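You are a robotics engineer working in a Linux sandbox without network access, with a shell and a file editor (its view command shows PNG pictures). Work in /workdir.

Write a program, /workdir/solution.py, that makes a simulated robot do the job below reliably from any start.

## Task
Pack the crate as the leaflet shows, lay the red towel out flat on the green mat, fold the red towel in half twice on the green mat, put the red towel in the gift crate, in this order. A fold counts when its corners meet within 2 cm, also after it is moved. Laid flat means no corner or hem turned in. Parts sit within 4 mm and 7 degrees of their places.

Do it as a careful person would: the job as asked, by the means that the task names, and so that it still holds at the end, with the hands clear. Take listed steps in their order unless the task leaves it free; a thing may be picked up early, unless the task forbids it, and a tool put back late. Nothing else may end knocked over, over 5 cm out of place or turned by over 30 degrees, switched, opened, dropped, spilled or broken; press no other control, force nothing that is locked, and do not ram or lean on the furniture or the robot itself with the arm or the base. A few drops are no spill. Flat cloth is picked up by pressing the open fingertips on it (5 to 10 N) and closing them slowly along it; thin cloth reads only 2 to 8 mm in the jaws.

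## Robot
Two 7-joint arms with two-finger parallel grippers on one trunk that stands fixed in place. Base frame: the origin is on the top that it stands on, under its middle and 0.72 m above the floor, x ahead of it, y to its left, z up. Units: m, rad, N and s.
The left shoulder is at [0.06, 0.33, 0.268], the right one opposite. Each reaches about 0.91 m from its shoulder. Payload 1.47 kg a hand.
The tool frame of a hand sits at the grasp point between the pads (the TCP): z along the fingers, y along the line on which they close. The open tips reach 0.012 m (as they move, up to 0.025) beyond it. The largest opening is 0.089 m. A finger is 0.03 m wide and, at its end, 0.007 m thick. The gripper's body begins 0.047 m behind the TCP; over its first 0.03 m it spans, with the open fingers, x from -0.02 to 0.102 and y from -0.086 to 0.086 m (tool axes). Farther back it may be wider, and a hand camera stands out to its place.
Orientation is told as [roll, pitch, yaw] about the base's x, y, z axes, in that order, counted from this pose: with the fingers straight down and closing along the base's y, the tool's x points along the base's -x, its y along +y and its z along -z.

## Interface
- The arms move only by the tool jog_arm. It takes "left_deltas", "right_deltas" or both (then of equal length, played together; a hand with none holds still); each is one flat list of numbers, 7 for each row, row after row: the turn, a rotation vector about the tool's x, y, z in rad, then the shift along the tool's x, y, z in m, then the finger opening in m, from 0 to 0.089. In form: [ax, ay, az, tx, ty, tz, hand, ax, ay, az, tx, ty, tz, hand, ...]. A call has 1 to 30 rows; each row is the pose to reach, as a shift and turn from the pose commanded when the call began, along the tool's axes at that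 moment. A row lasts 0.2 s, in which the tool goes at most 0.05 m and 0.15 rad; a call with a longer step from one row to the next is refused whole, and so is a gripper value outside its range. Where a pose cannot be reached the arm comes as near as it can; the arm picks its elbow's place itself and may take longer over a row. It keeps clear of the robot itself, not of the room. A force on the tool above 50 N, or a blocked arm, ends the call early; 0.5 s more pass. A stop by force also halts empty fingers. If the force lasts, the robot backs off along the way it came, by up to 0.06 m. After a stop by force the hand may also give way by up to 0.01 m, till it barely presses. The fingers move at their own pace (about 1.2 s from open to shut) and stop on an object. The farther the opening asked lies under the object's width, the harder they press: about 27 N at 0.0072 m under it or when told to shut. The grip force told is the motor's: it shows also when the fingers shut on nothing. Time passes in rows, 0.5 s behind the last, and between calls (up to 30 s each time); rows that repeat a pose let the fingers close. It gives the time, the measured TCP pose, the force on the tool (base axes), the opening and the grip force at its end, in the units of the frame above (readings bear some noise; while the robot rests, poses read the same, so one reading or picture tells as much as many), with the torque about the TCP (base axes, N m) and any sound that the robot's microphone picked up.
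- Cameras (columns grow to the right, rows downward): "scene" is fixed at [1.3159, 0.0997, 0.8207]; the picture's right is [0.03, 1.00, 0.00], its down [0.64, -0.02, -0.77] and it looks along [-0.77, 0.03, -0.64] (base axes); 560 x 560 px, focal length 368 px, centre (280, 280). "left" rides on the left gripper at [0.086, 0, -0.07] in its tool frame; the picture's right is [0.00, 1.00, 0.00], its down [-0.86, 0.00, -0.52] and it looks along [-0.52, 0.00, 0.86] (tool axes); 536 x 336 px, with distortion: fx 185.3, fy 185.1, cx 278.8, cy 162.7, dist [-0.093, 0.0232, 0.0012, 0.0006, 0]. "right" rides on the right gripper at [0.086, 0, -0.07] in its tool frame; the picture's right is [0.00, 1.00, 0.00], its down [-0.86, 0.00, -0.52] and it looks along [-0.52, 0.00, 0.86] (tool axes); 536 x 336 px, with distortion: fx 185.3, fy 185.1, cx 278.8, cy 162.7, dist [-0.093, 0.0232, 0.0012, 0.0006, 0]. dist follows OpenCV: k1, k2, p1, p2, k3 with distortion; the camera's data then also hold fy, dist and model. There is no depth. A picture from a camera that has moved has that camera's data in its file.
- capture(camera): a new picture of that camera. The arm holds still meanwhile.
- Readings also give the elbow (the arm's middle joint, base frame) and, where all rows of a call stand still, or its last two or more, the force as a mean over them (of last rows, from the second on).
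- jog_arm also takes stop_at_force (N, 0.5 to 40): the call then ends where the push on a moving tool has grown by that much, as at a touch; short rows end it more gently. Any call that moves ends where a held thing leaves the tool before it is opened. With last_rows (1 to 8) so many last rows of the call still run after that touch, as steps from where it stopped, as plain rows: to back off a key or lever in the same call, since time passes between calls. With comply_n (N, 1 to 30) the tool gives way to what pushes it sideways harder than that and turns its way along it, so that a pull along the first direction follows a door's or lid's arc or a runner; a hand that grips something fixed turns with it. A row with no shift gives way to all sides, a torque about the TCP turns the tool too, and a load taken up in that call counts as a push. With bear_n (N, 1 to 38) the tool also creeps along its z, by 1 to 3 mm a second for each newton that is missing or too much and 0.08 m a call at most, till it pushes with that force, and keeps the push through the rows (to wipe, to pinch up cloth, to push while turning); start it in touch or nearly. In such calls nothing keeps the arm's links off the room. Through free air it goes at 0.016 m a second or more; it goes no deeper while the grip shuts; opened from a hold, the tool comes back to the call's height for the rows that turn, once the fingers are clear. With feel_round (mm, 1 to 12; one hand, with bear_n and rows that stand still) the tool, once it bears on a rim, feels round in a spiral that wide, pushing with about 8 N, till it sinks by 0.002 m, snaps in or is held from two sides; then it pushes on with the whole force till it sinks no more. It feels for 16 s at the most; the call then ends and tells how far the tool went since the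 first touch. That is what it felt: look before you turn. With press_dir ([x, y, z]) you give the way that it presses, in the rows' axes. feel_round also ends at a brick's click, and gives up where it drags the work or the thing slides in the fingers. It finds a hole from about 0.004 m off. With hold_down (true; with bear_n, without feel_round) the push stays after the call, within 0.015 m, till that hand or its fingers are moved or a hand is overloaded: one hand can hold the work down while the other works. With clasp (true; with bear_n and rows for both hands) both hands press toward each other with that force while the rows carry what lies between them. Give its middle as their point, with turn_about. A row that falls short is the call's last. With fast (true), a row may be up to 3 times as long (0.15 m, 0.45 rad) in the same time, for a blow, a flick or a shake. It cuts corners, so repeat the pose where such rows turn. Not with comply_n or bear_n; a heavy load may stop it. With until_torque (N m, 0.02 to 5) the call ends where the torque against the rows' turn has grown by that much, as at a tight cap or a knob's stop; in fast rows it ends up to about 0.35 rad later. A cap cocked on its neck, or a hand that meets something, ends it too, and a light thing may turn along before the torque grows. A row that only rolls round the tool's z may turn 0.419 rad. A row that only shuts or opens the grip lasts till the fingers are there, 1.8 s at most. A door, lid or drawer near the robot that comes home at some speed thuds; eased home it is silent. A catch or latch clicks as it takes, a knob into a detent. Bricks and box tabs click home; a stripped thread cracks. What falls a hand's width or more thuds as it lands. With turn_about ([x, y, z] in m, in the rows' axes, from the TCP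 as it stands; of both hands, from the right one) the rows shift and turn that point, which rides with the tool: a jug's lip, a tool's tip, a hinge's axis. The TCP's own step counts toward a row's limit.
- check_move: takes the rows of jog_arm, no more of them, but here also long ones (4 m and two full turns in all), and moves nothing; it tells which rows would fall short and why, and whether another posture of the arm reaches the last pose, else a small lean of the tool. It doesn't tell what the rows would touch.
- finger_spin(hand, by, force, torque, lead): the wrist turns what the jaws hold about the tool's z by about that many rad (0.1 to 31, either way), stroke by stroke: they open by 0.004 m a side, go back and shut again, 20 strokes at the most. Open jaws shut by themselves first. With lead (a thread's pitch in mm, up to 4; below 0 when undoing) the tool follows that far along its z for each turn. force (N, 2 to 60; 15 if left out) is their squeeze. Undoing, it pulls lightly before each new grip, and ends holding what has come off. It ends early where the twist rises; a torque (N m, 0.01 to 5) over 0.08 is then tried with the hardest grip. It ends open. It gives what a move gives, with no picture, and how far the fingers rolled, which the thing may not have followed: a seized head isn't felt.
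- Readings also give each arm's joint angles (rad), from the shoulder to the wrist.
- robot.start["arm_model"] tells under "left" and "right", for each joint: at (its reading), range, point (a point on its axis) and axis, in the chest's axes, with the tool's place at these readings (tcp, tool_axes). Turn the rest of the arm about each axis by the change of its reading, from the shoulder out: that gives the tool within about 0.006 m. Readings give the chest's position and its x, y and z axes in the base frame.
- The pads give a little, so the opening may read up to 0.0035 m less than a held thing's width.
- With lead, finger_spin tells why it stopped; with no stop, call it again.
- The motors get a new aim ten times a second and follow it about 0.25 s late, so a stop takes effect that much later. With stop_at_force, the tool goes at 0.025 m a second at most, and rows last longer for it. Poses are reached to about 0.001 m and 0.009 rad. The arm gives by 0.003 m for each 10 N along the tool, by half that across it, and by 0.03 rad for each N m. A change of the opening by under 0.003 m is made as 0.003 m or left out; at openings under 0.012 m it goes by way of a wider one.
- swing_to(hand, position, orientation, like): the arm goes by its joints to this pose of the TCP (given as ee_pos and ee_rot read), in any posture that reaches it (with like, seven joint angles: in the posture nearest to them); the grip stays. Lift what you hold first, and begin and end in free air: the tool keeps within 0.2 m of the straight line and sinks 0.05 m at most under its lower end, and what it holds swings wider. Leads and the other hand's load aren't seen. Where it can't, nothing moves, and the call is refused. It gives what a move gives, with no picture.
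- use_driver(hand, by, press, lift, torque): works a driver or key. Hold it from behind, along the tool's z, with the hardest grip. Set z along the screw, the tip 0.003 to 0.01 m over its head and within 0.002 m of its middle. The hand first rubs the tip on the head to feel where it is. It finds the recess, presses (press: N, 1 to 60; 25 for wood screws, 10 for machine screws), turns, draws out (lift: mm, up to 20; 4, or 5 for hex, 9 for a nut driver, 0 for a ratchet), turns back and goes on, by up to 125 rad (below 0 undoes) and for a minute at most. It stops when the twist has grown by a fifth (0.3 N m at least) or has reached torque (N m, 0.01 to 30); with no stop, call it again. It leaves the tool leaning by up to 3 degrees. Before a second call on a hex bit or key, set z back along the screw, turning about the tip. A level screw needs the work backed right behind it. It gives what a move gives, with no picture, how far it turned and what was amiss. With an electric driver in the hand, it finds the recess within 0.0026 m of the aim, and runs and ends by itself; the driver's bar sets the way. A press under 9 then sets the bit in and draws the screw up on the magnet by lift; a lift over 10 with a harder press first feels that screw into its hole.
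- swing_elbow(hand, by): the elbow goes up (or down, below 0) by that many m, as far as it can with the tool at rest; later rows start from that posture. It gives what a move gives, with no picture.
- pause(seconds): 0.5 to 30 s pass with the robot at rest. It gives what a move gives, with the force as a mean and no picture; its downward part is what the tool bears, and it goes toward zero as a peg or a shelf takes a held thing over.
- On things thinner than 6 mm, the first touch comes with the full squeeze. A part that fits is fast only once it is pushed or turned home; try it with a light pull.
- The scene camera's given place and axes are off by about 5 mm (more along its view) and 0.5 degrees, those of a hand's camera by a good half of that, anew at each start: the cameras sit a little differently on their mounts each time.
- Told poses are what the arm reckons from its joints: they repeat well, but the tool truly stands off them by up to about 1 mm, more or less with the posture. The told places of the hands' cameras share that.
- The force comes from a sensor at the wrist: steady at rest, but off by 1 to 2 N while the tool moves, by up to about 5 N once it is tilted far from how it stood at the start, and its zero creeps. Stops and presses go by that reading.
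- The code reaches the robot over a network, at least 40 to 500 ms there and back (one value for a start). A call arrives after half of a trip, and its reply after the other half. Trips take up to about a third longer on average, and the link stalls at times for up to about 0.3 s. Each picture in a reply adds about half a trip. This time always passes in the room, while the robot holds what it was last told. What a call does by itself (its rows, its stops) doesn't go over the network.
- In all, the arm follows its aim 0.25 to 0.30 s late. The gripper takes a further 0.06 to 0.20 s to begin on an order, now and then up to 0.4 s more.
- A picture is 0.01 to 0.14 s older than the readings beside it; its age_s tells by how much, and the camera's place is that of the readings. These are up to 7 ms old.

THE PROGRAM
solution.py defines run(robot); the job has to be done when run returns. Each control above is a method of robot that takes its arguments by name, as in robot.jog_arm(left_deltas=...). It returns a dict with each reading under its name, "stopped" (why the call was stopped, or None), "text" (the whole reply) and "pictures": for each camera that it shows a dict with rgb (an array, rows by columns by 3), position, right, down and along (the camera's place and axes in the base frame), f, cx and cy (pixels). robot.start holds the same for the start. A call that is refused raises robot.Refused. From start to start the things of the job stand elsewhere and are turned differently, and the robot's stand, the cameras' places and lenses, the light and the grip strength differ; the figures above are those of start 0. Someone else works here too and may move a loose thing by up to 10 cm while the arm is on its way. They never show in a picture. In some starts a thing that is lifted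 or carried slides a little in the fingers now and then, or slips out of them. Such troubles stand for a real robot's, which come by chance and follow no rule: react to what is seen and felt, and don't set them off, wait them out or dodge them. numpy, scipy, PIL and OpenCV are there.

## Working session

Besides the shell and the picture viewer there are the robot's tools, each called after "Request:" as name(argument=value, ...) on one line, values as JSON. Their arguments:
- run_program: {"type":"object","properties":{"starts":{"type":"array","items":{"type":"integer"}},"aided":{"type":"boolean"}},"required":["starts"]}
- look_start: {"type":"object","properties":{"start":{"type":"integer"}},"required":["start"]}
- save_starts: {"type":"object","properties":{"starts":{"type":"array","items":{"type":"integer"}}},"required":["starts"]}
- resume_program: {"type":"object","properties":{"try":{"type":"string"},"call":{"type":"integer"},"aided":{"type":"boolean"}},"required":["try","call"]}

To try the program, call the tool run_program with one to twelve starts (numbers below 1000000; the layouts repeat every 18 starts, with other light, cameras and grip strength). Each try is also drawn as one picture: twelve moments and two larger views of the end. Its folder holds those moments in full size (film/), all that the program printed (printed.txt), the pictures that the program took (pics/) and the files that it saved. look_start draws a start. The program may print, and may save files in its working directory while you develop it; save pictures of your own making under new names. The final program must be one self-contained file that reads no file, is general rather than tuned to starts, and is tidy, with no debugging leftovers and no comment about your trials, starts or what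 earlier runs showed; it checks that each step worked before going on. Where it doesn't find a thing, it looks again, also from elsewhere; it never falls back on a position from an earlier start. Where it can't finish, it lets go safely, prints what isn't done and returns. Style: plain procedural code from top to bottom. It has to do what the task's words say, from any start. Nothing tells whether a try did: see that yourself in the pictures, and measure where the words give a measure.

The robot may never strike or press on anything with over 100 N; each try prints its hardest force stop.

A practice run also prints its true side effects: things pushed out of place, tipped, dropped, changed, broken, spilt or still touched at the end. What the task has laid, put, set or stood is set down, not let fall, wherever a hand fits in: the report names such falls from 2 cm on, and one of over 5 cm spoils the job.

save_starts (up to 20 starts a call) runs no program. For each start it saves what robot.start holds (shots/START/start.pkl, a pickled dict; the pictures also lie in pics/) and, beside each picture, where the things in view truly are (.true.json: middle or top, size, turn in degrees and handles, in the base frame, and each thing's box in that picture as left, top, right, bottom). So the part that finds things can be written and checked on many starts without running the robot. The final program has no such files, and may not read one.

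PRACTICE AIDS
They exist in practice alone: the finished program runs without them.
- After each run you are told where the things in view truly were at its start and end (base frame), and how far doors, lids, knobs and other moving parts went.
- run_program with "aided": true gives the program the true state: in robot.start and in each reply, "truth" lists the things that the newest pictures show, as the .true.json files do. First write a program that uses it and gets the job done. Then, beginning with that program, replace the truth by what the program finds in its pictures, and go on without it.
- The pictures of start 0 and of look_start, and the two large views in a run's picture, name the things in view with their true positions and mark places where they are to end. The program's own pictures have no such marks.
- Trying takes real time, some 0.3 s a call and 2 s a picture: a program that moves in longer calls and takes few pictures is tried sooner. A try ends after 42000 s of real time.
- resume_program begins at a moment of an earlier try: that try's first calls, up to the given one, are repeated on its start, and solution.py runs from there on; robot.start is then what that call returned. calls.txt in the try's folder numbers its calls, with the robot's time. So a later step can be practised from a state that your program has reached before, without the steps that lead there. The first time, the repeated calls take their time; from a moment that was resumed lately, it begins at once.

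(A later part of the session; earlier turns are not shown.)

```bash
cd /workdir; cat src/e_towel.py
```

```text
# ---------------------------------------------------------------- seeing the towel

TOWEL = np.array([0.395, 0.275])
MAP_CELL = 0.002


def way(u, v):
    """A level vector: u along the mat toward the robot's left, v across it away from the robot."""
    return u * along(state["mat"][2]) + v * along(state["mat"][2] - np.pi / 2)


def on_mat(u, v, z=0.0):
    return at_height(state["mat"], MAT_TOP + z) + way(u, v)


def disc(radius):
    return cv2.getStructuringElement(cv2.MORPH_ELLIPSE, (2 * radius + 1,) * 2)


def largest_part(mask):
    parts, count = ndimage.label(mask)
    return parts == 1 + np.argmax(np.bincount(parts.ravel(), minlength=2)[1:])


def cloth_on(picture, points):
    """Which points of a grid with 2 mm between them the towel covers, its white flowers included."""
    hue, saturation, value = np.moveaxis(picture["hsv"], -1, 0)
    red = coloured(picture, "red") & picture["free"]
    pale = (saturation < 0.45) & (value > 0.55) & ~coloured(picture, "green") & picture["free"]
    red, pale = np.moveaxis(sample(np.dstack([red, pale]), project(picture, points)) > 0.5, -1, 0)
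    red = cv2.morphologyEx(red.astype(np.uint8), cv2.MORPH_OPEN, disc(1))
    parts, count = ndimage.label(cv2.morphologyEx(pale.astype(np.uint8), cv2.MORPH_OPEN, disc(2)))
    flowers = (np.bincount(parts.ravel()) < 200)[parts]
    cloth = cv2.morphologyEx(red | flowers, cv2.MORPH_CLOSE, disc(5))
    return ndimage.binary_fill_holes(largest_part(cloth & cv2.dilate(red, disc(7))))


def towel_map(aside=0.0):
    """A grid on the table, the towel's part of it and the picture, taken by the left hand from above."""
    centre = on_mat(0, 0.02)
    eye = at_height(centre, 0.36) + way(aside, 0)
    make_room("left", eye)
    travel("left", *viewpoint(eye, heading(way(0, -1)), 0.2), 0.2, OPEN)
    cells, picture = grid(centre, 0.4, MAP_CELL) + (MAT_TOP + 0.002) * UP, look("left")
    cloth = cloth_on(picture, cells)
    if cloth.sum() * MAP_CELL ** 2 < 0.005:
        raise Trouble("the towel is not in sight")
    note("map", corners())
    return cells, cloth, picture


def right_angles(cells, cloth):
    """The points where the outline is like a flat corner, each with the way into the cloth and its misfit."""
    offsets = grid((0, 0), 0.032, MAP_CELL)
    apart = np.linalg.norm(offsets, axis=-1)
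    ways, misfits = [along(angle) for angle in np.radians(np.arange(0, 360, 6))], []
    for inward in ways:
        wedge = expit((offsets @ inward - np.abs(offsets @ np.cross(UP, inward))) / 0.0007)
        weights = (apart < 0.033) / (apart + 0.012)
        wrong = cv2.filter2D(cloth.astype(np.float32), -1, weights * (1 - 2 * wedge)) + (weights * wedge).sum()
        misfits.append(wrong / (weights * wedge).sum())
    least, which = np.min(misfits, 0), np.argmin(misfits, 0)
    tips = (least < 0.35) & (least == ndimage.minimum_filter(least, 21))
    return [(tip, ways[number], misfit) for tip, number, misfit in zip(cells[tips], which[tips], least[tips])]


def height_at(place, pictures):
    """The height at which both pictures show the same pattern, for what the first shows at a place."""
    eye = camera(pictures[0])[0]
    heights = np.arange(0, 0.08, 0.003)
    patch = (grid(place, 0.018, MAP_CELL) + place[2] * UP).reshape(-1, 3)
    patches = eye + (1 - heights / eye[2])[:, None, None] * (patch - eye)
    reds = [sample(cv2.GaussianBlur(coloured(picture, "red") * 1.0, (0, 0), 1.0), project(picture, patches))
            for picture in pictures]
    return heights[np.argmin(((reds[0] - reds[1]) ** 2).sum(1))]


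def frame_of(cells, cloth):
    """The middle of the least rectangle round the towel, its axes (near u and v) and its sides."""
    middle, sides, angle = cv2.minAreaRect(cells[cloth][:, :2].astype(np.float32))
    yaw = state["mat"][2] + wrap(np.radians(angle) - state["mat"][2], np.pi / 2)
    axes = np.array([along(yaw), along(yaw - np.pi / 2)])
    spread = cells[cloth] @ axes.T
    low, high = np.percentile(spread, [1.5, 98.5], axis=0)
    return at_height((low + high) / 2 @ axes, MAT_TOP), axes, (high - low) / 0.97


# ---------------------------------------------------------------- taking hold of it

PRESS = 6.5
RIDGE = 0.013           # how far the fingers close while they press
TIP_DEPTH = 0.018       # of a pinch across a corner, from its tip
NO_LEAN = np.zeros(3)


def tip_length(width):
    """How far the fingertips reach beyond the grasp point at an opening."""
    return np.interp(width, [0.015, 0.03, 0.045, 0.06, 0.075, OPEN], [0.025, 0.0247, 0.0235, 0.0212, 0.0172, 0.012])


def reaching(hand, place, facing, lean=NO_LEAN, level=False):
    """Fingers down with the camera on the side of facing, tipped by lean and as the reach asks.

    With level, the reach does not lift one fingertip above the other.
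    """
    out = facing if level else unit(at_height(place - shoulder(hand), 0))
    for more in sorted(np.arange(-1.3, 1.31, 0.05), key=lambda more: abs(more - 0.01)):
        axes = tool_axes(heading(-facing), lean + more * out)
        body = min((place + axes @ [x, y, -0.047])[2] for x, y in ((0, 0.086), (0, -0.086), (0.102, 0)))
        if 0.22 < wrist_reach(hand, place, axes) < (0.71 if level else 0.66) and body > 0.015:
            return axes
    raise Trouble(f"the {hand} hand cannot reach the towel")


def can_pinch(hand, place):
    return 0.17 < norm((place - shoulder(hand))[:2]) < 0.705


def make_room(hand, place):
    """Sends the other hand away if it is idle and near a place that this one is to go to."""
    other = HANDS[hand == "left"]
    if not holds_cloth(other) and norm((aim(other)[0] - place)[:2]) < 0.27:
        back_off(other)
        park(other)


def approach(hand, place, axes, width):
    """Goes to a pose low over the mat; from far off, by way of the place past the leaflet."""
    make_room(hand, place)
    if hand == "right" and norm((aim(hand)[0] - on_mat(0, 0))[:2]) > 0.45:
        stand_by(hand)
    travel(hand, place, axes, 0.12, width)


def shut_on_cloth(hand):
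    """Fingers that meet a thick fold stop too soon; a second bite holds it firmly."""
    set_fingers(hand, 0.0)
    if grip_force(hand) < 18:
        set_fingers(hand, opening(hand) + 0.005)
        set_fingers(hand, 0.0)


def gather(hand, middle, facing, span, end=0.0, lean=NO_LEAN, drift=NO_LEAN, above=0.045):
    """Presses the open fingertips on the cloth to both sides of middle and closes them slowly to end.

    With drift, the way from one finger to the other, that other finger stays in place.
    """
    if not can_pinch(hand, middle):
        raise Trouble(f"the {hand} hand cannot reach the towel")
    axes = reaching(hand, at_height(middle, 0.03), facing, lean, level=True)

    def row(width, z):
        tips = at_height(middle + (span - width) / 2 * drift, z)
        return tips - tip_length(width) * axes[:, 2], axes, width

    approach(hand, *row(span, above))
    descend(hand, tip_length(span) + 0.015, 3.0) or descend(hand, tip_length(span) - 0.008, 3.0, step=0.0015)
    widths = np.r_[[span] * 3, np.linspace(span, max(end, RIDGE), int(span / 0.006))[1:], max(end, RIDGE)]
    for _ in range(2):
        z = (aim(hand)[0] + tip_length(opening(hand)) * axes[:, 2])[2]
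        play({hand: [row(width, z) for width in widths]}, bear_n=PRESS)
        widths = widths[widths < opening(hand) - 0.004]
        if "left the tool" not in (state["now"]["stopped"] or "") or not len(widths):
            break
    rise(hand, aim(hand)[0][2] + 0.0065)     # the table's drag would hold the fingers back
    if not end:
        shut_on_cloth(hand)
    rise(hand, aim(hand)[0][2] + 0.01)
    note("gathered", hand, mm(middle), opening(hand), grip_force(hand))


def holds_cloth(hand):
    return state["asked"][hand] == 0 and opening(hand) > 0.0004


def pinch(hand, middle, facing, span, **options):
    gather(hand, middle, facing, span, **options)
    if not holds_cloth(hand):
        raise Trouble(f"the {hand} hand did not get hold of the towel")


def carry(goals, step=0.03):
    """Moves hands that hold the towel together, in straight lines, to their (place, axes)."""
    count = max(len(line(aim(hand), goal, step)) for hand, goal in goals.items())
    stopped = play({hand: line(aim(hand), goal, count=count) for hand, goal in goals.items()})
    if stopped or not all(map(holds_cloth, goals)):
        raise Trouble("the towel could not be carried on")
    for hand in goals:
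        raise_elbow(hand)


def facing_of(hand):
    return -along(yaw_and_lean(aim(hand)[1])[0])


def hold_out(right, direction, length, step=0.03, facings=None):
    """Carries the towel till the right hand is at right and the left one that far from it.

    The hands turn with the line between them, unless they are told which way to face.
    """
    twist = turn((heading(direction) - heading(aim("left")[0] - aim("right")[0])) * UP)
    facings = facings or [twist @ facing_of(hand) for hand in HANDS]
    carry({hand: (place, reaching(hand, place, facing))
           for hand, place, facing in zip(HANDS, (right + length * direction, right), facings)}, step)


def tighten():
    """Draws the hands apart till the towel pulls at them; gives the length of cloth between them."""
    right, direction = aim("right")[0], unit(aim("left")[0] - aim("right")[0])
    slack = (force("right") - force("left")) @ direction / 2
    for length in np.arange(norm(aim("left")[0] - right) + 0.01, norm(TOWEL), 0.01):
        carry({"left": (right + length * direction, aim("left")[1])})
        if (force("right") - force("left")) @ direction / 2 > slack + 0.9:
            note("taut", round(length, 3), corners())
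            return length - 0.012
    raise Trouble("the towel does not hang from both hands")


def let_go(hands=HANDS, width=0.04):
    play({hand: [(*aim(hand), width)] for hand in hands})
    play({hand: line(aim(hand), (aim(hand)[0] - 0.07 * aim(hand)[1][:, 2], aim(hand)[1]), count=3)
          for hand in hands})


def back_off(hand):
    """Takes a hand that leans toward its own base outward, to where it can stand upright."""
    place, axes = aim(hand)
    out = at_height(place - shoulder(hand), 0)
    if norm(out) < 0.26:
        move(hand, at_height(shoulder(hand) + 0.26 * unit(out), max(place[2], 0.12)))


def put_down():
    """Lays whatever the hands still hold of the towel on the mat, and takes the right arm out of the way."""
    holding = [hand for hand in HANDS if holds_cloth(hand)]
    if len(holding) == 2:
        middle = (aim("left")[0] + aim("right")[0]) / 2
        for place in (on_mat(-0.03, 0.04, max(middle[2], 0.4)), on_mat(-0.05, -0.02, 0.08)):
            shift = place - (aim("left")[0] + aim("right")[0]) / 2
            play({hand: line(aim(hand), (aim(hand)[0] + shift, aim(hand)[1])) for hand in HANDS})
    for hand in HANDS[::-1]:
        if holding != [hand] and opening(hand) < 0.03:
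            let_go([hand])
    if holding != ["right"]:
        rise("right", 0.2)
        park("right")
    if holding != ["left"]:
        back_off("left")
    if len(holding) == 1:
        drag_out(holding[0])
    if holding == ["right"]:
        stand_by("right")


def drag_out(hand):
    """Trails the towel down along the mat with one hand, so that its lowest corner comes to lie free."""
    start, end = ((-0.14, 0.04), (0.15, 0.07)) if hand == "left" else ((-0.05, 0.1), (-0.1, -0.18))
    facing = way(0, 1) if hand == "left" else way(1, 0)
    make_room(hand, on_mat(*start))
    rise(hand, 0.48)
    for place in (on_mat(*start, 0.48), on_mat(*start, 0.33), on_mat(*end, 0.07)):
        travel(hand, place, reaching(hand, place, facing), 0.0)
    let_go([hand], 0.06)


# ---------------------------------------------------------------- laying it flat

ROUNDS = 7
HANGING_END = 0.44   # the height at which the right hand takes the end of the hanging towel


def pointing(hand):
    """The way that a hand points when it holds the towel in the air."""
    return heading(state["hanging"] - shoulder(hand)) - (1.0 if hand == "left" else 0.0)


def level_hand(hand, lean=1.4):
    return tool_axes(pointing(hand) + np.pi, lean * along(pointing(hand)))


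def hanging_tips(picture, top):
    """The towel's points that seem to hang farthest from top, taken to lie in the upright plane under it."""
    eye = camera(picture)[0]
    across = np.cross(UP, unit(at_height(top - eye, 0)))
    plane = (top + np.arange(-0.2, 0.2, MAP_CELL)[:, None] * across
             - np.arange(0, 0.65, MAP_CELL)[:, None, None] * UP)
    cloth = cloth_on(picture, plane)
    if cloth.sum() < 200 or plane[cloth][:, 2].max() < eye[2] - 0.05:
        return []
    apart = np.linalg.norm(plane - top, axis=-1) * cloth
    tips = (apart == ndimage.maximum_filter(apart, 11)) & (apart > apart.max() - 0.05)
    return list(plane[tips][np.argsort(-apart[tips])])


def matched_point(pictures, seen):
    """Moves a point along the last picture's line of sight to where all show the same pattern round it."""
    eye = camera(pictures[-1])[0]
    offsets = grid((0, 0), 0.04, MAP_CELL).reshape(-1, 3)
    patch = seen + offsets[:, :1] * np.cross(UP, unit(seen - eye)) + offsets[:, 1:2] * UP
    scales = np.arange(0.45, 1.55, 0.01)
    patches = eye + scales[:, None, None] * (patch - eye)
    reds = [sample(cv2.GaussianBlur(coloured(picture, "red") * 1.0, (0, 0), 2.5), project(picture, patches))
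            for picture in pictures]
    weights = np.exp(-(offsets ** 2).sum(1) / (2 * 0.016 ** 2))
    unlike = sum((red - reds[-1]) ** 2 @ weights for red in reds[:-1])
    return eye + scales[np.argmin(unlike)] * (seen - eye)


def lowest_corner():
    """Lowers the hanging towel till its end is in front of the right hand, and finds that corner."""
    ahead, aside = along(pointing("right")), along(pointing("right") + np.pi / 2)
    view = at_height(state["hanging"], HANGING_END) - 0.17 * ahead
    travel("right", view, level_hand("right"), 0.0, OPEN)
    for _ in range(4):
        tips = hanging_tips(look("right"), pose("left")[0])
        down = min(tips[0][2] - HANGING_END if tips else 0.12, aim("left")[0][2] - HANGING_END - 0.2)
        if down < 0.025:
            break
        carry({"left": (aim("left")[0] - down * UP, aim("left")[1])}, step=0.015)
    top, pictures = pose("left")[0], []
    for side in (-0.05, 0.05, 0.0):
        move("right", view + side * aside)
        pictures.append(look("right"))
    tips = hanging_tips(pictures[-1], top)
    if not tips:
        raise Trouble("the towel does not hang from the hand")
    return max((matched_point(pictures, tip) for tip in tips), key=lambda tip: norm(tip - top))


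def take_lowest():
    """Takes the lowest corner of the towel that the left hand holds up; gives the length between."""
    tip = lowest_corner()
    length = norm(pose("left")[0] - tip)
    note("lowest", mm(tip), length, corners())
    if length < 0.28:
        raise Trouble("the towel hangs in a bunch")
    grip = tip + 0.012 * UP
    lean = np.interp(grip[2], [0.33, 0.41, 0.5], [1.1, 1.4, 1.6])     # keeps the wrist above the leaflet
    move("right", grip - 0.09 * along(pointing("right")), level_hand("right", lean))
    move("right", grip, step=0.02)
    shut_on_cloth("right")
    if not holds_cloth("right"):
        raise Trouble("the hanging corner was missed")
    return length


def pinch_corner(hand, tip, inward):
    """Takes a corner by its two hems. The left camera looks away from its base, the right one at the cloth."""
    facing = inward * np.sign(inward @ (tip - shoulder(hand))) if hand == "left" else inward
    pinch(hand, tip + TIP_DEPTH * inward, facing, 0.075, above=0.07)


def take_free_corner(cells, cloth, picture):
    """The left hand takes the point of the outline that is most like a corner lying alone on the mat.

    While the right hand holds a corner, it is to be the other end of a hem, and rather of a long one.
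    """
    pictures, held = [picture, towel_map(0.12)[2]], holds_cloth("right")
    middle = cells[cloth].mean(0)
    origin = (middle + aim("right")[0]) / 2 if held else middle

    def doubt(corner):
        tip, inward, misfit = corner
        return (height_at(tip + 0.012 * inward, pictures) + 0.07 * misfit - (0.05 if held else 0.1) * norm(tip - origin)
                + 0.001 * state["chance"].normal())

    free = [corner for corner in right_angles(cells, cloth) if can_pinch("left", corner[0] + TIP_DEPTH * corner[1])
            and (not held or 0.185 < norm(corner[0] - aim("right")[0]) < 0.405
                 and norm((corner[0] - state["let go at"])[:2]) > 0.08)]
    if not free:
        raise Trouble("no corner of the towel is in reach")
    pinch_corner("left", *min(free, key=doubt)[:2])


def lay_down(right, direction, length, drop, last=0.0):
    """Trails the towel, which hangs down by drop, toward the robot, till right is only last away."""
    back = np.cross(direction, UP)
    for far, z, step in ((drop, drop + 0.1, 0.03), (drop, drop, 0.02), (last + 0.05, last + 0.065, 0.02),
                         (last, last + 0.038, 0.01)):
        hold_out(at_height(right + far * back, z), direction, length, step)
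    note("laid", corners())


def open_further(view):
    """Takes a corner with the left hand, and lays the towel down between it and the right hand's corner.

    The right hand gets its corner as the lowest point of the hanging towel, and keeps it.
    """
    first, slant = not holds_cloth("right"), way(0.64, 0.77)
    take_free_corner(*view)
    if first:
        travel("left", at_height(state["hanging"], 0.87), level_hand("left", 1.55), 0.5)
        state["now"] = state["robot"].pause(seconds=2.0)
        length = take_lowest()
        hold_out(on_mat(-0.28, -0.07, 0.38), slant, max(length - 0.07, 0.25), facings=(-slant, slant))
    else:
        length = norm(aim("left")[0] - aim("right")[0])
        carry({hand: (at_height(aim(hand)[0], 0.2), aim(hand)[1]) for hand in HANDS})
        hold_out(on_mat(-0.2, -0.06, 0.43), slant, max(length - 0.02, 0.22))
    length = tighten()
    if first or length > 0.395:
        lay_down(on_mat(-0.125, -0.22), slant, length - 0.01, 0.22)
    elif length > 0.29:
        lay_down(on_mat(-0.09, -0.2), way(0.93, 0.37), length, 0.255, 0.08)
    else:
        lay_down(on_mat(-0.125, -0.22), way(0.98, 0.2), length, 0.37, 0.13)
    state["let go at"] = aim("left")[0]
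    let_go(["left"], 0.05)
    back_off("left")
    rest = on_mat(-0.125, -0.22, 0.04)
    carry({"right": (rest, reaching("right", rest, slant))}, 0.02)


def can_take(right, left):
    """Whether both hands reach their places without the right one coming under the left arm."""
    arm = at_height(left - shoulder("left"), 0)
    out = at_height(right - shoulder("left"), 0)
    clear = norm(out - np.clip(out @ arm / (arm @ arm), 0, 1) * arm) > 0.15 and np.cross(out, arm)[2] > 0
    return clear and can_pinch("right", right) and can_pinch("left", left)


def open_hem(cells, cloth):
    """The corners, right and left, of a long hem that lies flat within reach, the farthest if there are two."""
    hems = []
    for pair in permutations(right_angles(cells, cloth), 2):
        (right, right_in, right_misfit), (left, left_in, left_misfit) = pair
        hem = unit(left - right)
        if (abs(norm(left - right) - TOWEL[0] + 0.008) < 0.018 and max(right_misfit, left_misfit) < 0.22
                and abs(right_in @ left_in) < 0.4 and (right_in - left_in) @ hem > 1.1
                and can_take(right + TIP_DEPTH * right_in, left + TIP_DEPTH * left_in)):
            hems.append(pair)
    return max(hems, key=lambda pair: (pair[0][0] + pair[1][0]) @ way(0, 1), default=None)


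def lay_by_hem(right, left):
    """Hangs the towel up by a long hem and lays it down in its place on the mat."""
    note("hem", mm(right[0]), mm(left[0]))
    if holds_cloth("right"):
        let_go(["right"])
    hem = unit(left[0] - right[0])
    for hand, (tip, inward, _), side in (("left", left, -1), ("right", right, 1)):
        if VARIANT == 0:
            pinch_corner(hand, tip, inward)
        else:
            across = np.cross(hem, UP)
            pinch(hand, tip + 0.028 * side * hem + 0.005 * np.sign(inward @ across) * across, across, 0.046)
    carry({hand: (at_height(aim(hand)[0], 0.2), aim(hand)[1]) for hand in HANDS})
    hold_out(on_mat(-0.19, -0.02, 0.36), way(0.93, 0.37), TOWEL[0] - 0.075)
    length = tighten()
    lay_down(on_mat(-0.012 - length / 2, -0.07), way(1, 0.02), length, 0.255)
    let_go(width=0.05)
    back_off("left")
    stand_by("right")


def smooth_corner(hand, corner, inward, facing):
    """Strokes a corner's tip outward with the shut fingers and pats it down."""
    axes = reaching(hand, at_height(corner, 0.03), facing)
    lowest = 0.007 * abs(axes[2, 1]) + 0.015 * abs(axes[2, 0])

    def above(depth, gap):
        return at_height(corner + depth * inward, MAT_TOP + lowest + gap) - tip_length(0) * axes[:, 2]

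    approach(hand, above(0.13, 0.06), axes, 0.0)
    move(hand, above(0.11, 0.005), step=0.015)
    move(hand, above(0.008, 0.004), step=0.01)
    descend(hand, above(0, -0.008)[2], 3.0, step=0.001)
    move(hand, aim(hand)[0] - 0.06 * axes[:, 2])
    note("smoothed", hand, mm(corner), corners())


def smooth_near_corners(cells, cloth):
    middle, axes, _ = frame_of(cells, cloth)
    far = np.percentile(cells[cloth] @ axes[1], 98.5) + 0.004
    for hand, side in (("left", 1), ("right", -1)):
        corner = middle + side * (TOWEL[0] / 2 - 0.008) * axes[0] + (far - TOWEL[1] - middle @ axes[1]) * axes[1]
        inward = unit(axes[1] - 0.3 * side * axes[0])
        while norm((corner - shoulder(hand))[:2]) < 0.09:
            corner = corner + 0.002 * inward
        smooth_corner(hand, corner, inward, axes[1])
        back_off(hand)
    stand_by("right")


def corner_gaps(cells, cloth):
    """How much is missing from each corner of the towel's outline: near left, near right, far left, far right."""
    middle, axes, sides = frame_of(cells, cloth)
    gaps = []
    for signs in np.array([[1, -1], [-1, -1], [1, 1], [-1, 1]]):
        out = signs * ((cells[cloth] - middle) @ axes.T) - sides / 2
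        out = out[(out > -0.06).all(1)]
        gaps.append((out.max(0).sum() - out.sum(1).max()) / 2 ** 0.5 if len(out) else 1.0)
    return np.array(gaps)


def spread_out(cells, cloth, short):
    """Whether the towel lies on the mat as a rectangle that lacks no more than short of its length and width."""
    middle, _, sides = frame_of(cells, cloth)
    full = cloth.sum() * MAP_CELL ** 2 / sides.prod()
    if full > 0.9: note("spread", mm(middle), sides, round(full, 3), corner_gaps(cells, cloth))
    extent = np.abs((cells[cloth] - on_mat(0, 0)) @ np.c_[way(1, 0), way(0, 1)]).max(0)
    return (sides > TOWEL - short).all() and full > 0.95 and (extent < np.array(MAT_SIZE) / 2 + 0.015).all()


def lay_out():
    """Goes on spreading the towel till it lies flat; gives its map."""
    smoothed, held = 0, 0
    for _ in range(ROUNDS):
        try:
            view = cells, cloth, _ = towel_map(0.03 if holds_cloth("right") else 0.0)
            if not holds_cloth("right") and spread_out(cells, cloth, np.array([0.02, 0.07])):
                if smoothed and spread_out(cells, cloth, 0.009) and corner_gaps(cells, cloth).max() < 0.009:
                    return cells, cloth
                if smoothed < 2:
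                    smoothed += 1
                    smooth_near_corners(cells, cloth)
                    continue
                raise KeyError("stop")
            smoothed, held = 0, held + 1 if holds_cloth("right") else 0
            hem = open_hem(cells, cloth)
            if hem:
                lay_by_hem(*hem)
            elif held < 5:
                open_further(view)
            else:
                raise Trouble("the towel does not open from this corner")
        except Trouble as trouble:
            print("Once more:", trouble)
            note("TROUBLE", trouble, corners())
            put_down()
    raise Trouble("the towel could not be laid flat")
```

```bash
cd /workdir; cat src/a_motion.py src/b_vision.py
```

```text
"""Packs the gift crate, lays the towel flat, folds it twice and puts it into the crate."""
from itertools import permutations

import cv2
import numpy as np
from scipy import ndimage
from scipy.optimize import least_squares
from scipy.spatial.transform import Rotation
from scipy.special import expit

UP = np.array([0.0, 0.0, 1.0])
DOWN_POSE = np.diag([-1.0, 1.0, -1.0])      # tool axes at roll = pitch = yaw = 0
CAMERA_AT = np.array([0.086, 0.0, -0.07])   # hand camera, in the tool frame
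CAMERA_AXES = np.array([[0, 1, 0], [-0.8558, 0, -0.5173], [-0.5173, 0, 0.8558]]).T
HANDS = ("left", "right")
OPEN = 0.089
WRIST = 0.247          # how far the wrist lies behind the grasp point
SAFE_HEIGHT = 0.34     # of a hand that passes over the leaflet

state = {}      # the robot, its last readings, the openings asked and what was found so far


class Trouble(Exception):
    """A step could not be finished."""


# ---------------------------------------------------------------- geometry

def turn(vector):
    return cv2.Rodrigues(np.asarray(vector, float))[0]


def turn_between(a, b):
    """Rotation vector, in base axes, that takes the axes a to the axes b."""
    return Rotation.from_matrix(b @ a.T).as_rotvec()


def along(angle):
    return np.array([np.cos(angle), np.sin(angle), 0.0])


def heading(vector):
    return np.arctan2(vector[1], vector[0])


def norm(vector):
    return float(np.linalg.norm(vector))


def unit(vector):
    return vector / max(norm(vector), 1e-9)


def wrap(angle, period=2 * np.pi):
    return (angle + period / 2) % period - period / 2


def at_height(point, z):
    return np.array([point[0], point[1], z])


def tool_axes(yaw, lean=(0, 0, 0)):
    """Fingers down at that yaw, then tipped toward the level vector lean by its length."""
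    return turn(np.cross(lean, UP)) @ turn(yaw * UP) @ DOWN_POSE


def yaw_and_lean(axes):
    fingers = axes[:, 2]
    lean = unit(at_height(fingers, 0)) * np.arccos(np.clip(-fingers[2], -1, 1))
    return heading(-(turn(np.cross(UP, lean)) @ axes)[:, 0]), lean


# ---------------------------------------------------------------- moving the arms

def pose(hand):
    now = state["now"]
    axes = Rotation.from_euler("xyz", now[hand + "_ee_rot"]).as_matrix() @ DOWN_POSE
    return np.array(now[hand + "_ee_pos"]), axes


def aim(hand):
    return state["aim"].get(hand) or pose(hand)


def opening(hand):
    return state["now"][hand + "_gripper_width"]


def grip_force(hand):
    return state["now"][hand + "_grip_force"]


def force(hand):
    return np.array(state["now"][hand + "_force"])


def wrench(hand):
    return np.array([state["now"][hand + "_force"], state["now"][hand + "_ft_torque"]])


def shoulder(hand):
    return state["shoulder"][hand]


def wrist_reach(hand, place, axes):
    return norm(place - WRIST * axes[:, 2] - shoulder(hand))


def cramped(hand, place, axes):
    """Whether a pose brings the wrist so near the shoulder that the elbow has to swing down."""
    return wrist_reach(hand, place, axes) < 0.2


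def deltas(hand, rows):
    """Rows of (place, axes, opening) in the form that the arm takes; turns may pass half a round."""
    (here, axes), flat, last = aim(hand), [], np.zeros(3)
    for place, row_axes, width in rows:
        twist = axes.T @ turn_between(axes, row_axes)
        last = min(twist, twist - 2 * np.pi * unit(twist), key=lambda other: norm(other - last))
        flat += [*last, *(axes.T @ (place - here)), width]
    return {hand + "_deltas": [float(value) for value in flat]}


def play(paths, **options):
    """Runs rows of (place, axes[, opening]) for one or both hands; tells whether it was stopped."""
    if any(cramped(hand, *row[:2]) and not cramped(hand, *aim(hand)) for hand in paths for row in paths[hand]):
        raise Trouble("a hand would come too near its own base")
    count = max(len(rows) for rows in paths.values())
    for first in range(0, count, 30):
        orders = {}
        for hand, rows in paths.items():
            part = []
            for row in (rows + rows[-1:] * count)[first:min(first + 30, count)]:
                if len(row) > 2:
                    state["asked"][hand] = row[2]
                part.append((*row[:2], state["asked"][hand]))
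            orders.update(deltas(hand, part))
            state["aim"][hand] = part[-1][:2]
        state["now"] = state["robot"].jog_arm(**orders, **options)
        for hand in paths:
            follow_aim(hand, bool(state["now"]["stopped"] or "bear_n" in options))
        if state["now"]["stopped"] or "out of reach" in state["now"]["text"]:
            return True
    return False


def follow_aim(hand, lost):
    """Keeps track of the commanded pose, which the readings only show in coarse steps."""
    (place, axes), (true_place, true_axes) = aim(hand), pose(hand)
    shift, twist = true_place - place, turn_between(axes, true_axes)
    lost = lost or norm(shift) > 0.01 or norm(twist) > 0.06
    share = 1.0 if lost else 0.2 if norm(force(hand)) < 1.5 else 0.0
    state["aim"][hand] = place + share * shift, turn(share * twist) @ axes


def line(start, end, step=0.04, count=None):
    shift, twist = end[0] - start[0], turn_between(start[1], end[1])
    count = count or int(max(norm(shift) / step, norm(twist) / 0.13)) + 1
    return [(start[0] + shift * k / count, turn(twist * k / count) @ start[1])
            for k in range(1, count + 1)]


def polar(hand, place, axes):
    """A pose about the shoulder. The yaw is counted so that the last joint never meets its stop."""
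    out = place - shoulder(hand)
    bearing = heading(out)
    yaw, lean = yaw_and_lean(axes)
    return np.r_[norm(out[:2]), bearing, place[2], (yaw - bearing) % (2 * np.pi),
                 (turn(-bearing * UP) @ lean)[:2]]


def arc(hand, start, end, step=0.04):
    """Rows that lead round the arm's own base instead of past it."""
    a, b = polar(hand, *start), polar(hand, *end)
    wrist = np.pi - state["sense"][hand] * state["now"][hand + "_joint angles"][6]
    a[3] = wrist + wrap(a[3] - wrist)
    for count in range(1, 300):
        rows = []
        for k in range(count + 1):
            reach, bearing, z, yaw, lean_x, lean_y = a + (b - a) * k / count
            rows.append((at_height(shoulder(hand) + reach * along(bearing), z),
                         tool_axes(yaw + bearing, turn(bearing * UP) @ [lean_x, lean_y, 0])))
        if all(norm(q[0] - p[0]) < step and norm(turn_between(p[1], q[1])) < 0.13
               for p, q in zip(rows, rows[1:])):
            return rows[1:]


def move(hand, place, axes=None, width=None, step=0.04, **options):
    if width is not None:
        state["asked"][hand] = width
    start = aim(hand)
    return play({hand: line(start, (place, start[1] if axes is None else axes), step)}, **options)


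def travel(hand, place, axes, height, width=None):
    """Up to a clear height, round the base, and down to the place."""
    if width is not None:
        state["asked"][hand] = width
    mend_posture(hand)
    start = aim(hand)
    lifted = (at_height(start[0], max(height, start[0][2])), start[1])
    above = (at_height(place, max(height, place[2])), axes)
    rows = line(start, lifted) if height > start[0][2] + 0.002 else []
    rows += arc(hand, lifted, above)
    rows += line(above, (place, axes)) if above[0][2] > place[2] + 0.002 else []
    if play({hand: rows}):
        raise Trouble(f"the {hand} arm could not go where it was sent")
    raise_elbow(hand)


def descend(hand, z, touch, step=0.005):
    """Straight down to z, or till the push has grown by touch; tells whether it met something."""
    place, axes = aim(hand)
    touched = move(hand, at_height(place, z), step=step, stop_at_force=touch)
    if touched:
        place, axes = line((place, axes), pose(hand), count=2)[0]
        state["aim"][hand] = at_height(place, pose(hand)[0][2]), axes
    return touched


def rise(hand, z):
    move(hand, at_height(aim(hand)[0], max(z, aim(hand)[0][2])))


def set_fingers(hand, width):
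    play({hand: [(*aim(hand), width)]})


def can_reach(hand, place, axes):
    rows = arc(hand, aim(hand), (at_height(place, max(place[2], 0.15)), axes))
    rows = rows[::-1][::len(rows) // 10 + 1][::-1] + [(place, axes)]
    orders = deltas(hand, [(*row, state["asked"][hand]) for row in rows])
    return "short" not in state["robot"].check_move(**orders)["text"]


def wrist_turn(hand, place, yaw):
    """How far a yaw at that place turns the wrist from the middle of its range."""
    return abs(wrap(yaw - heading(place - shoulder(hand)) - np.pi))


def raise_elbow(hand):
    """Brings an elbow that has swung out sideways back over the line from shoulder to wrist."""
    place, axes = pose(hand)
    sideways = np.cross(UP, unit(at_height(place - WRIST * axes[:, 2] - shoulder(hand), 0)))
    if abs((np.array(state["now"][hand + "_elbow"]) - shoulder(hand)) @ sideways) > 0.06:
        state["now"] = state["robot"].swing_elbow(hand=hand, by=0.3)
        follow_aim(hand, True)


def mend_posture(hand):
    """Turns back an upper arm that has swung round its shoulder: from there the elbow would sink."""
    if abs(state["now"][hand + "_joint angles"][2]) < np.pi / 2:
        return
    out = at_height(aim(hand)[0] - shoulder(hand), 0)
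    rise(hand, 0.2)
    move(hand, aim(hand)[0] + max(0.0, 0.34 - norm(out)) * unit(out))
    now, joints = state["now"], state["now"][hand + "_joint angles"]
    like = [float(state["sense"][hand] * heading(out)), 0.0, 0.0, joints[3], 0.0, joints[5], joints[6]]
    try:
        state["now"] = state["robot"].swing_to(hand=hand, position=list(now[hand + "_ee_pos"]),
                                               orientation=list(now[hand + "_ee_rot"]), like=like)
    except state["robot"].Refused:
        return
    follow_aim(hand, True)
# ---------------------------------------------------------------- pictures

# Each colour: its range of hue in degrees, its least saturation, and weights on red, green and
# blue that make it stand out from the table.
COLOURS = {
    "wood": ((24, 44), 0.36, (1.0, 0.0, 0.0)),
    "green": ((105, 175), 0.12, (-1.0, 1.0, 0.0)),
    "blue": ((190, 240), 0.1, (-1.0, 0.0, 1.0)),
    "yellow": ((38, 62), 0.48, (0.0, 1.0, -1.2)),
    "pink": ((325, 360), 0.11, (1.0, -1.0, 0.0)),
    "purple": ((255, 310), 0.1, (0.0, -1.0, 1.0)),
    "white": ((0, 360), 0.0, (0.0, 0.0, 0.7)),
    "red": ((342, 376), 0.45, (1.0, -1.0, 0.0)),
}


def prepared(picture, hand):
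    rgb = (np.asarray(picture["rgb"]) * state["gains"][hand]).astype(np.float32)
    hsv = cv2.cvtColor(cv2.GaussianBlur(rgb, (0, 0), 0.7) / 255, cv2.COLOR_RGB2HSV)
    fingers = (hsv[..., 2] < 0.27) & (hsv[..., 1] * hsv[..., 2] < 0.075)
    fingers[:172] = False
    fingers[274:] = True
    fingers = cv2.morphologyEx(fingers.astype(np.uint8), cv2.MORPH_OPEN, np.ones((3, 3)))
    return {"hand": hand, "raw": picture, "rgb": rgb, "hsv": hsv,
            "free": cv2.dilate(fingers, np.ones((7, 7))) == 0,
            "told": (np.array(picture["position"]),
                     np.array([picture["right"], picture["down"], picture["along"]]).T),
            "focal": np.array([picture["f"], picture.get("fy", picture["f"])]),
            "centre": np.array([picture["cx"], picture["cy"]]), "dist": np.array(picture["dist"])}


def look(hand):
    return prepared(state["robot"].capture(camera=hand)["pictures"][hand], hand)


def viewpoint(eye, yaw, tilt):
    """The pose that puts the camera at eye, with the fingers tipped by tilt toward its side."""
    axes = tool_axes(yaw, -tilt * along(yaw))
    return eye - axes @ CAMERA_AT, axes


def camera(picture):
    """The camera's place and axes, corrected for how it really sits on its mount."""
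    (place, axes), mount = picture["told"], state["mount"][picture["hand"]]
    return place + axes @ mount[:3], axes @ turn(mount[3:])


def project(picture, points):
    place, axes = camera(picture)
    seen = (points - place) @ axes
    x, y = (seen[..., k] / np.maximum(seen[..., 2], 1e-3) for k in (0, 1))
    k1, k2, p1, p2, k3 = picture["dist"]
    r2 = x * x + y * y
    gain = 1 + r2 * (k1 + r2 * (k2 + r2 * k3))
    bent = np.stack([x * gain + 2 * p1 * x * y + p2 * (r2 + 2 * x * x),
                     y * gain + 2 * p2 * x * y + p1 * (r2 + 2 * y * y)], -1)
    return np.clip(picture["centre"] + picture["focal"] * bent, -5000, 5000)


def sample(image, pixels, border=cv2.BORDER_CONSTANT):
    flat = pixels.reshape(len(pixels), -1, 2).astype(np.float32)
    values = cv2.remap(image.astype(np.float32), flat, None, cv2.INTER_LINEAR, borderMode=border)
    return values.reshape(pixels.shape[:-1] + image.shape[2:])


def coloured(picture, colour):
    (low, high), least, _ = COLOURS[colour]
    hue, saturation, value = np.moveaxis(picture["hsv"], -1, 0)
    return ((hue - low) % 360 < high - low) & (saturation > least) & (value > 0.18)


def contrast(picture, colour):
    return picture["rgb"] @ np.array(COLOURS[colour][2], np.float32)


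# ---------------------------------------------------------------- a rough search from above

CELL = 0.005


def grid(centre, reach, cell=CELL):
    steps = np.arange(-reach, reach + cell / 2, cell)
    return np.stack([*np.meshgrid(centre[0] + steps, centre[1] + steps, indexing="ij"),
                     np.zeros((len(steps), len(steps)))], -1)


def votes(pictures, colour, heights, cells, ignore=None):
    """For each cell, the share of the views that show the colour at these heights above it."""
    hits, views = 0.0, 0.0
    for picture in pictures:
        free = picture["free"] & ~ignore(picture) if ignore else picture["free"]
        layers = np.dstack([coloured(picture, colour) & free, free])
        for z in heights:
            seen = sample(layers, project(picture, cells + z * UP))
            hits, views = hits + seen[..., 0], views + seen[..., 1]
    return hits / np.maximum(views, 1.3 * len(heights))


def search(layer, cells, size, yaws, count=1, margin=0.006):
    """The best (score, [x, y, yaw]) of a rectangle, or of a disc, that is full inside and empty around."""
    offsets = grid((0, 0), norm(size) / 2 + 0.035)
    scores = []
    for yaw in yaws:
        local = offsets @ turn(yaw * UP)
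        beyond = (np.max(np.abs(local[..., :2]) - np.array(size) / 2, -1) if len(size) == 2
                  else np.linalg.norm(local, axis=-1) - size[0] / 2)
        inside, around = beyond < 0.002, (beyond > margin) & (beyond < margin + 0.014)
        kernels = [inside / inside.sum() - side / side.sum()
                   for side in (around & (local[..., 1] > 0), around & (local[..., 1] < 0))]
        scores.append(np.min([cv2.filter2D(layer.astype(float), -1, kernel) for kernel in kernels], 0))
    best, which = np.max(scores, 0), np.argmax(scores, 0)
    found = []
    for _ in range(count):
        index = np.unravel_index(np.argmax(best), best.shape)
        found.append((best[index], np.r_[cells[index][:2], yaws[which[index]]]))
        best[np.linalg.norm(cells - cells[index], axis=-1) < 0.045] = -1
    return found


# ---------------------------------------------------------------- fitting outlines to pictures

def edge(start, end, face, other, spacing, least=1):
    """Samples (point, half length, face normal, face normal) of the edge between two faces."""
    start, end = np.array(start, float), np.array(end, float)
    count = max(least, round(norm(end - start) / spacing))
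    step = (end - start) / count
    return [(start + (k + 0.5) * step, 0.35 * step, face, other) for k in range(count)]


def prism(corners, low, high, spacing):
    """The edges of an upright convex solid; its corners go round counter-clockwise."""
    corners = [at_height(corner, 0) for corner in corners]
    edges, least = [], 4 if len(corners) == 4 else 1
    for before, a, b in zip(corners[-1:] + corners, corners, corners[1:] + corners):
        side, last_side = unit(np.cross(b - a, UP)), unit(np.cross(a - before, UP))
        edges += edge(a + high * UP, b + high * UP, UP, side, spacing, least)
        edges += edge(a + low * UP, b + low * UP, -UP, side, spacing, least)
        edges += edge(a + low * UP, a + high * UP, side, last_side, spacing)
    return np.array(edges)


def rectangle(length, width):
    return [np.array([x * length, y * width]) / 2 for x, y in ((1, 1), (-1, 1), (-1, -1), (1, -1))]


def level_frame(place):
    return at_height(place, 0), turn(place[2] * UP)


def find_edges(picture, outline, frame, colour, reach):
    """Which samples of the outline are in view and found, and where and across what they lie."""
    origin, axes = frame
    points, half, face, other = (outline[:, k] @ axes.T for k in range(4))
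    points = points + origin
    sight = camera(picture)[0] - points
    on_outline = (((sight * face).sum(1) > 0) != ((sight * other).sum(1) > 0)) | (face == other).all(1)
    pixels = project(picture, points)
    tangent = project(picture, points + half) - pixels
    normal = tangent[:, ::-1] * [-1, 1] / (np.linalg.norm(tangent, axis=1, keepdims=True) + 1e-9)
    outward = project(picture, points + 1e-4 * (face + other)) - pixels
    normal *= np.sign((normal * outward).sum(1, keepdims=True))
    across = np.arange(-reach - 1.5, reach + 1.6, 0.25)
    patch = (pixels[:, None, None] + across[:, None, None] * normal[:, None, None]
             + np.linspace(-1, 1, 5)[:, None] * tangent[:, None, None])
    profile = sample(contrast(picture, colour), patch, cv2.BORDER_REPLICATE).mean(2)
    fall = -4 * ndimage.gaussian_filter1d(profile, 2.5, axis=1, order=1)
    peak = np.argmax(fall[:, 6:-6], 1) + 6
    a, b, c = (fall[np.arange(len(peak)), peak + k] for k in (-1, 0, 1))
    offset = across[peak] + 0.125 * np.clip((a - c) / np.minimum(a - 2 * b + c, -1e-6), -2, 2)
    in_view = on_outline & (sample(picture["free"], pixels[:, None] + [[-3, -3], [3, 3]]).min(1) > 0.9)
    found = in_view & (b >= np.maximum(a, c)) & (b > 3.5)
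    return in_view, found, pixels + offset[:, None] * normal, normal, np.minimum(b / 14, 1)


def fit(pictures, outline, colour, guess, reaches=(4, 2.5, 1.5), frame=level_frame, calibrate=False):
    """Moves a guess till the outline lies on the pictures' edges; also gives the share that does.

    With calibrate, the seat of the camera on its mount is found along with it.
    """
    hand, count = pictures[0]["hand"], len(guess)
    values = np.r_[guess, state["mount"][hand] if calibrate else []]
    stiffness = np.r_[[150.0, 150.0, 15.0][:count], [100.0] * 3, [60.0] * 3][:len(values)]

    def misses(trial, edges, expected=None):
        if calibrate:
            state["mount"][hand] = trial[count:].copy()
        origin, axes = frame(trial[:count])
        gaps = [((project(picture, origin + outline[found, 0] @ axes.T) - pixels[found])
                 * normal[found]).sum(1) * (1 if expected is None else weight[found])
                for picture, (_, found, pixels, normal, weight) in zip(pictures, edges)]
        return np.concatenate(gaps if expected is None else gaps + [(trial - expected) * stiffness])

    for reach in reaches:
        edges = [find_edges(picture, outline, frame(values[:count]), colour, reach)
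                 for picture in pictures]
        expected = np.r_[values[:count], np.zeros(6)][:len(values)]
        values = least_squares(misses, values, args=(edges, expected), loss="soft_l1",
                               f_scale=0.15 * reach, x_scale=1e-3, max_nfev=12).x
        gaps = misses(values, edges)
    in_view = sum(seen[0].sum() for seen in edges)
    return values[:count], (np.abs(gaps) < 0.6 * reaches[-1]).sum() / max(in_view, 8)


def best_fit(pictures, outline, colour, guesses, reaches=(4, 2.5, 1.5)):
    return max((fit(pictures, outline, colour, guess, reaches) for guess in guesses),
               key=lambda result: result[1])
```

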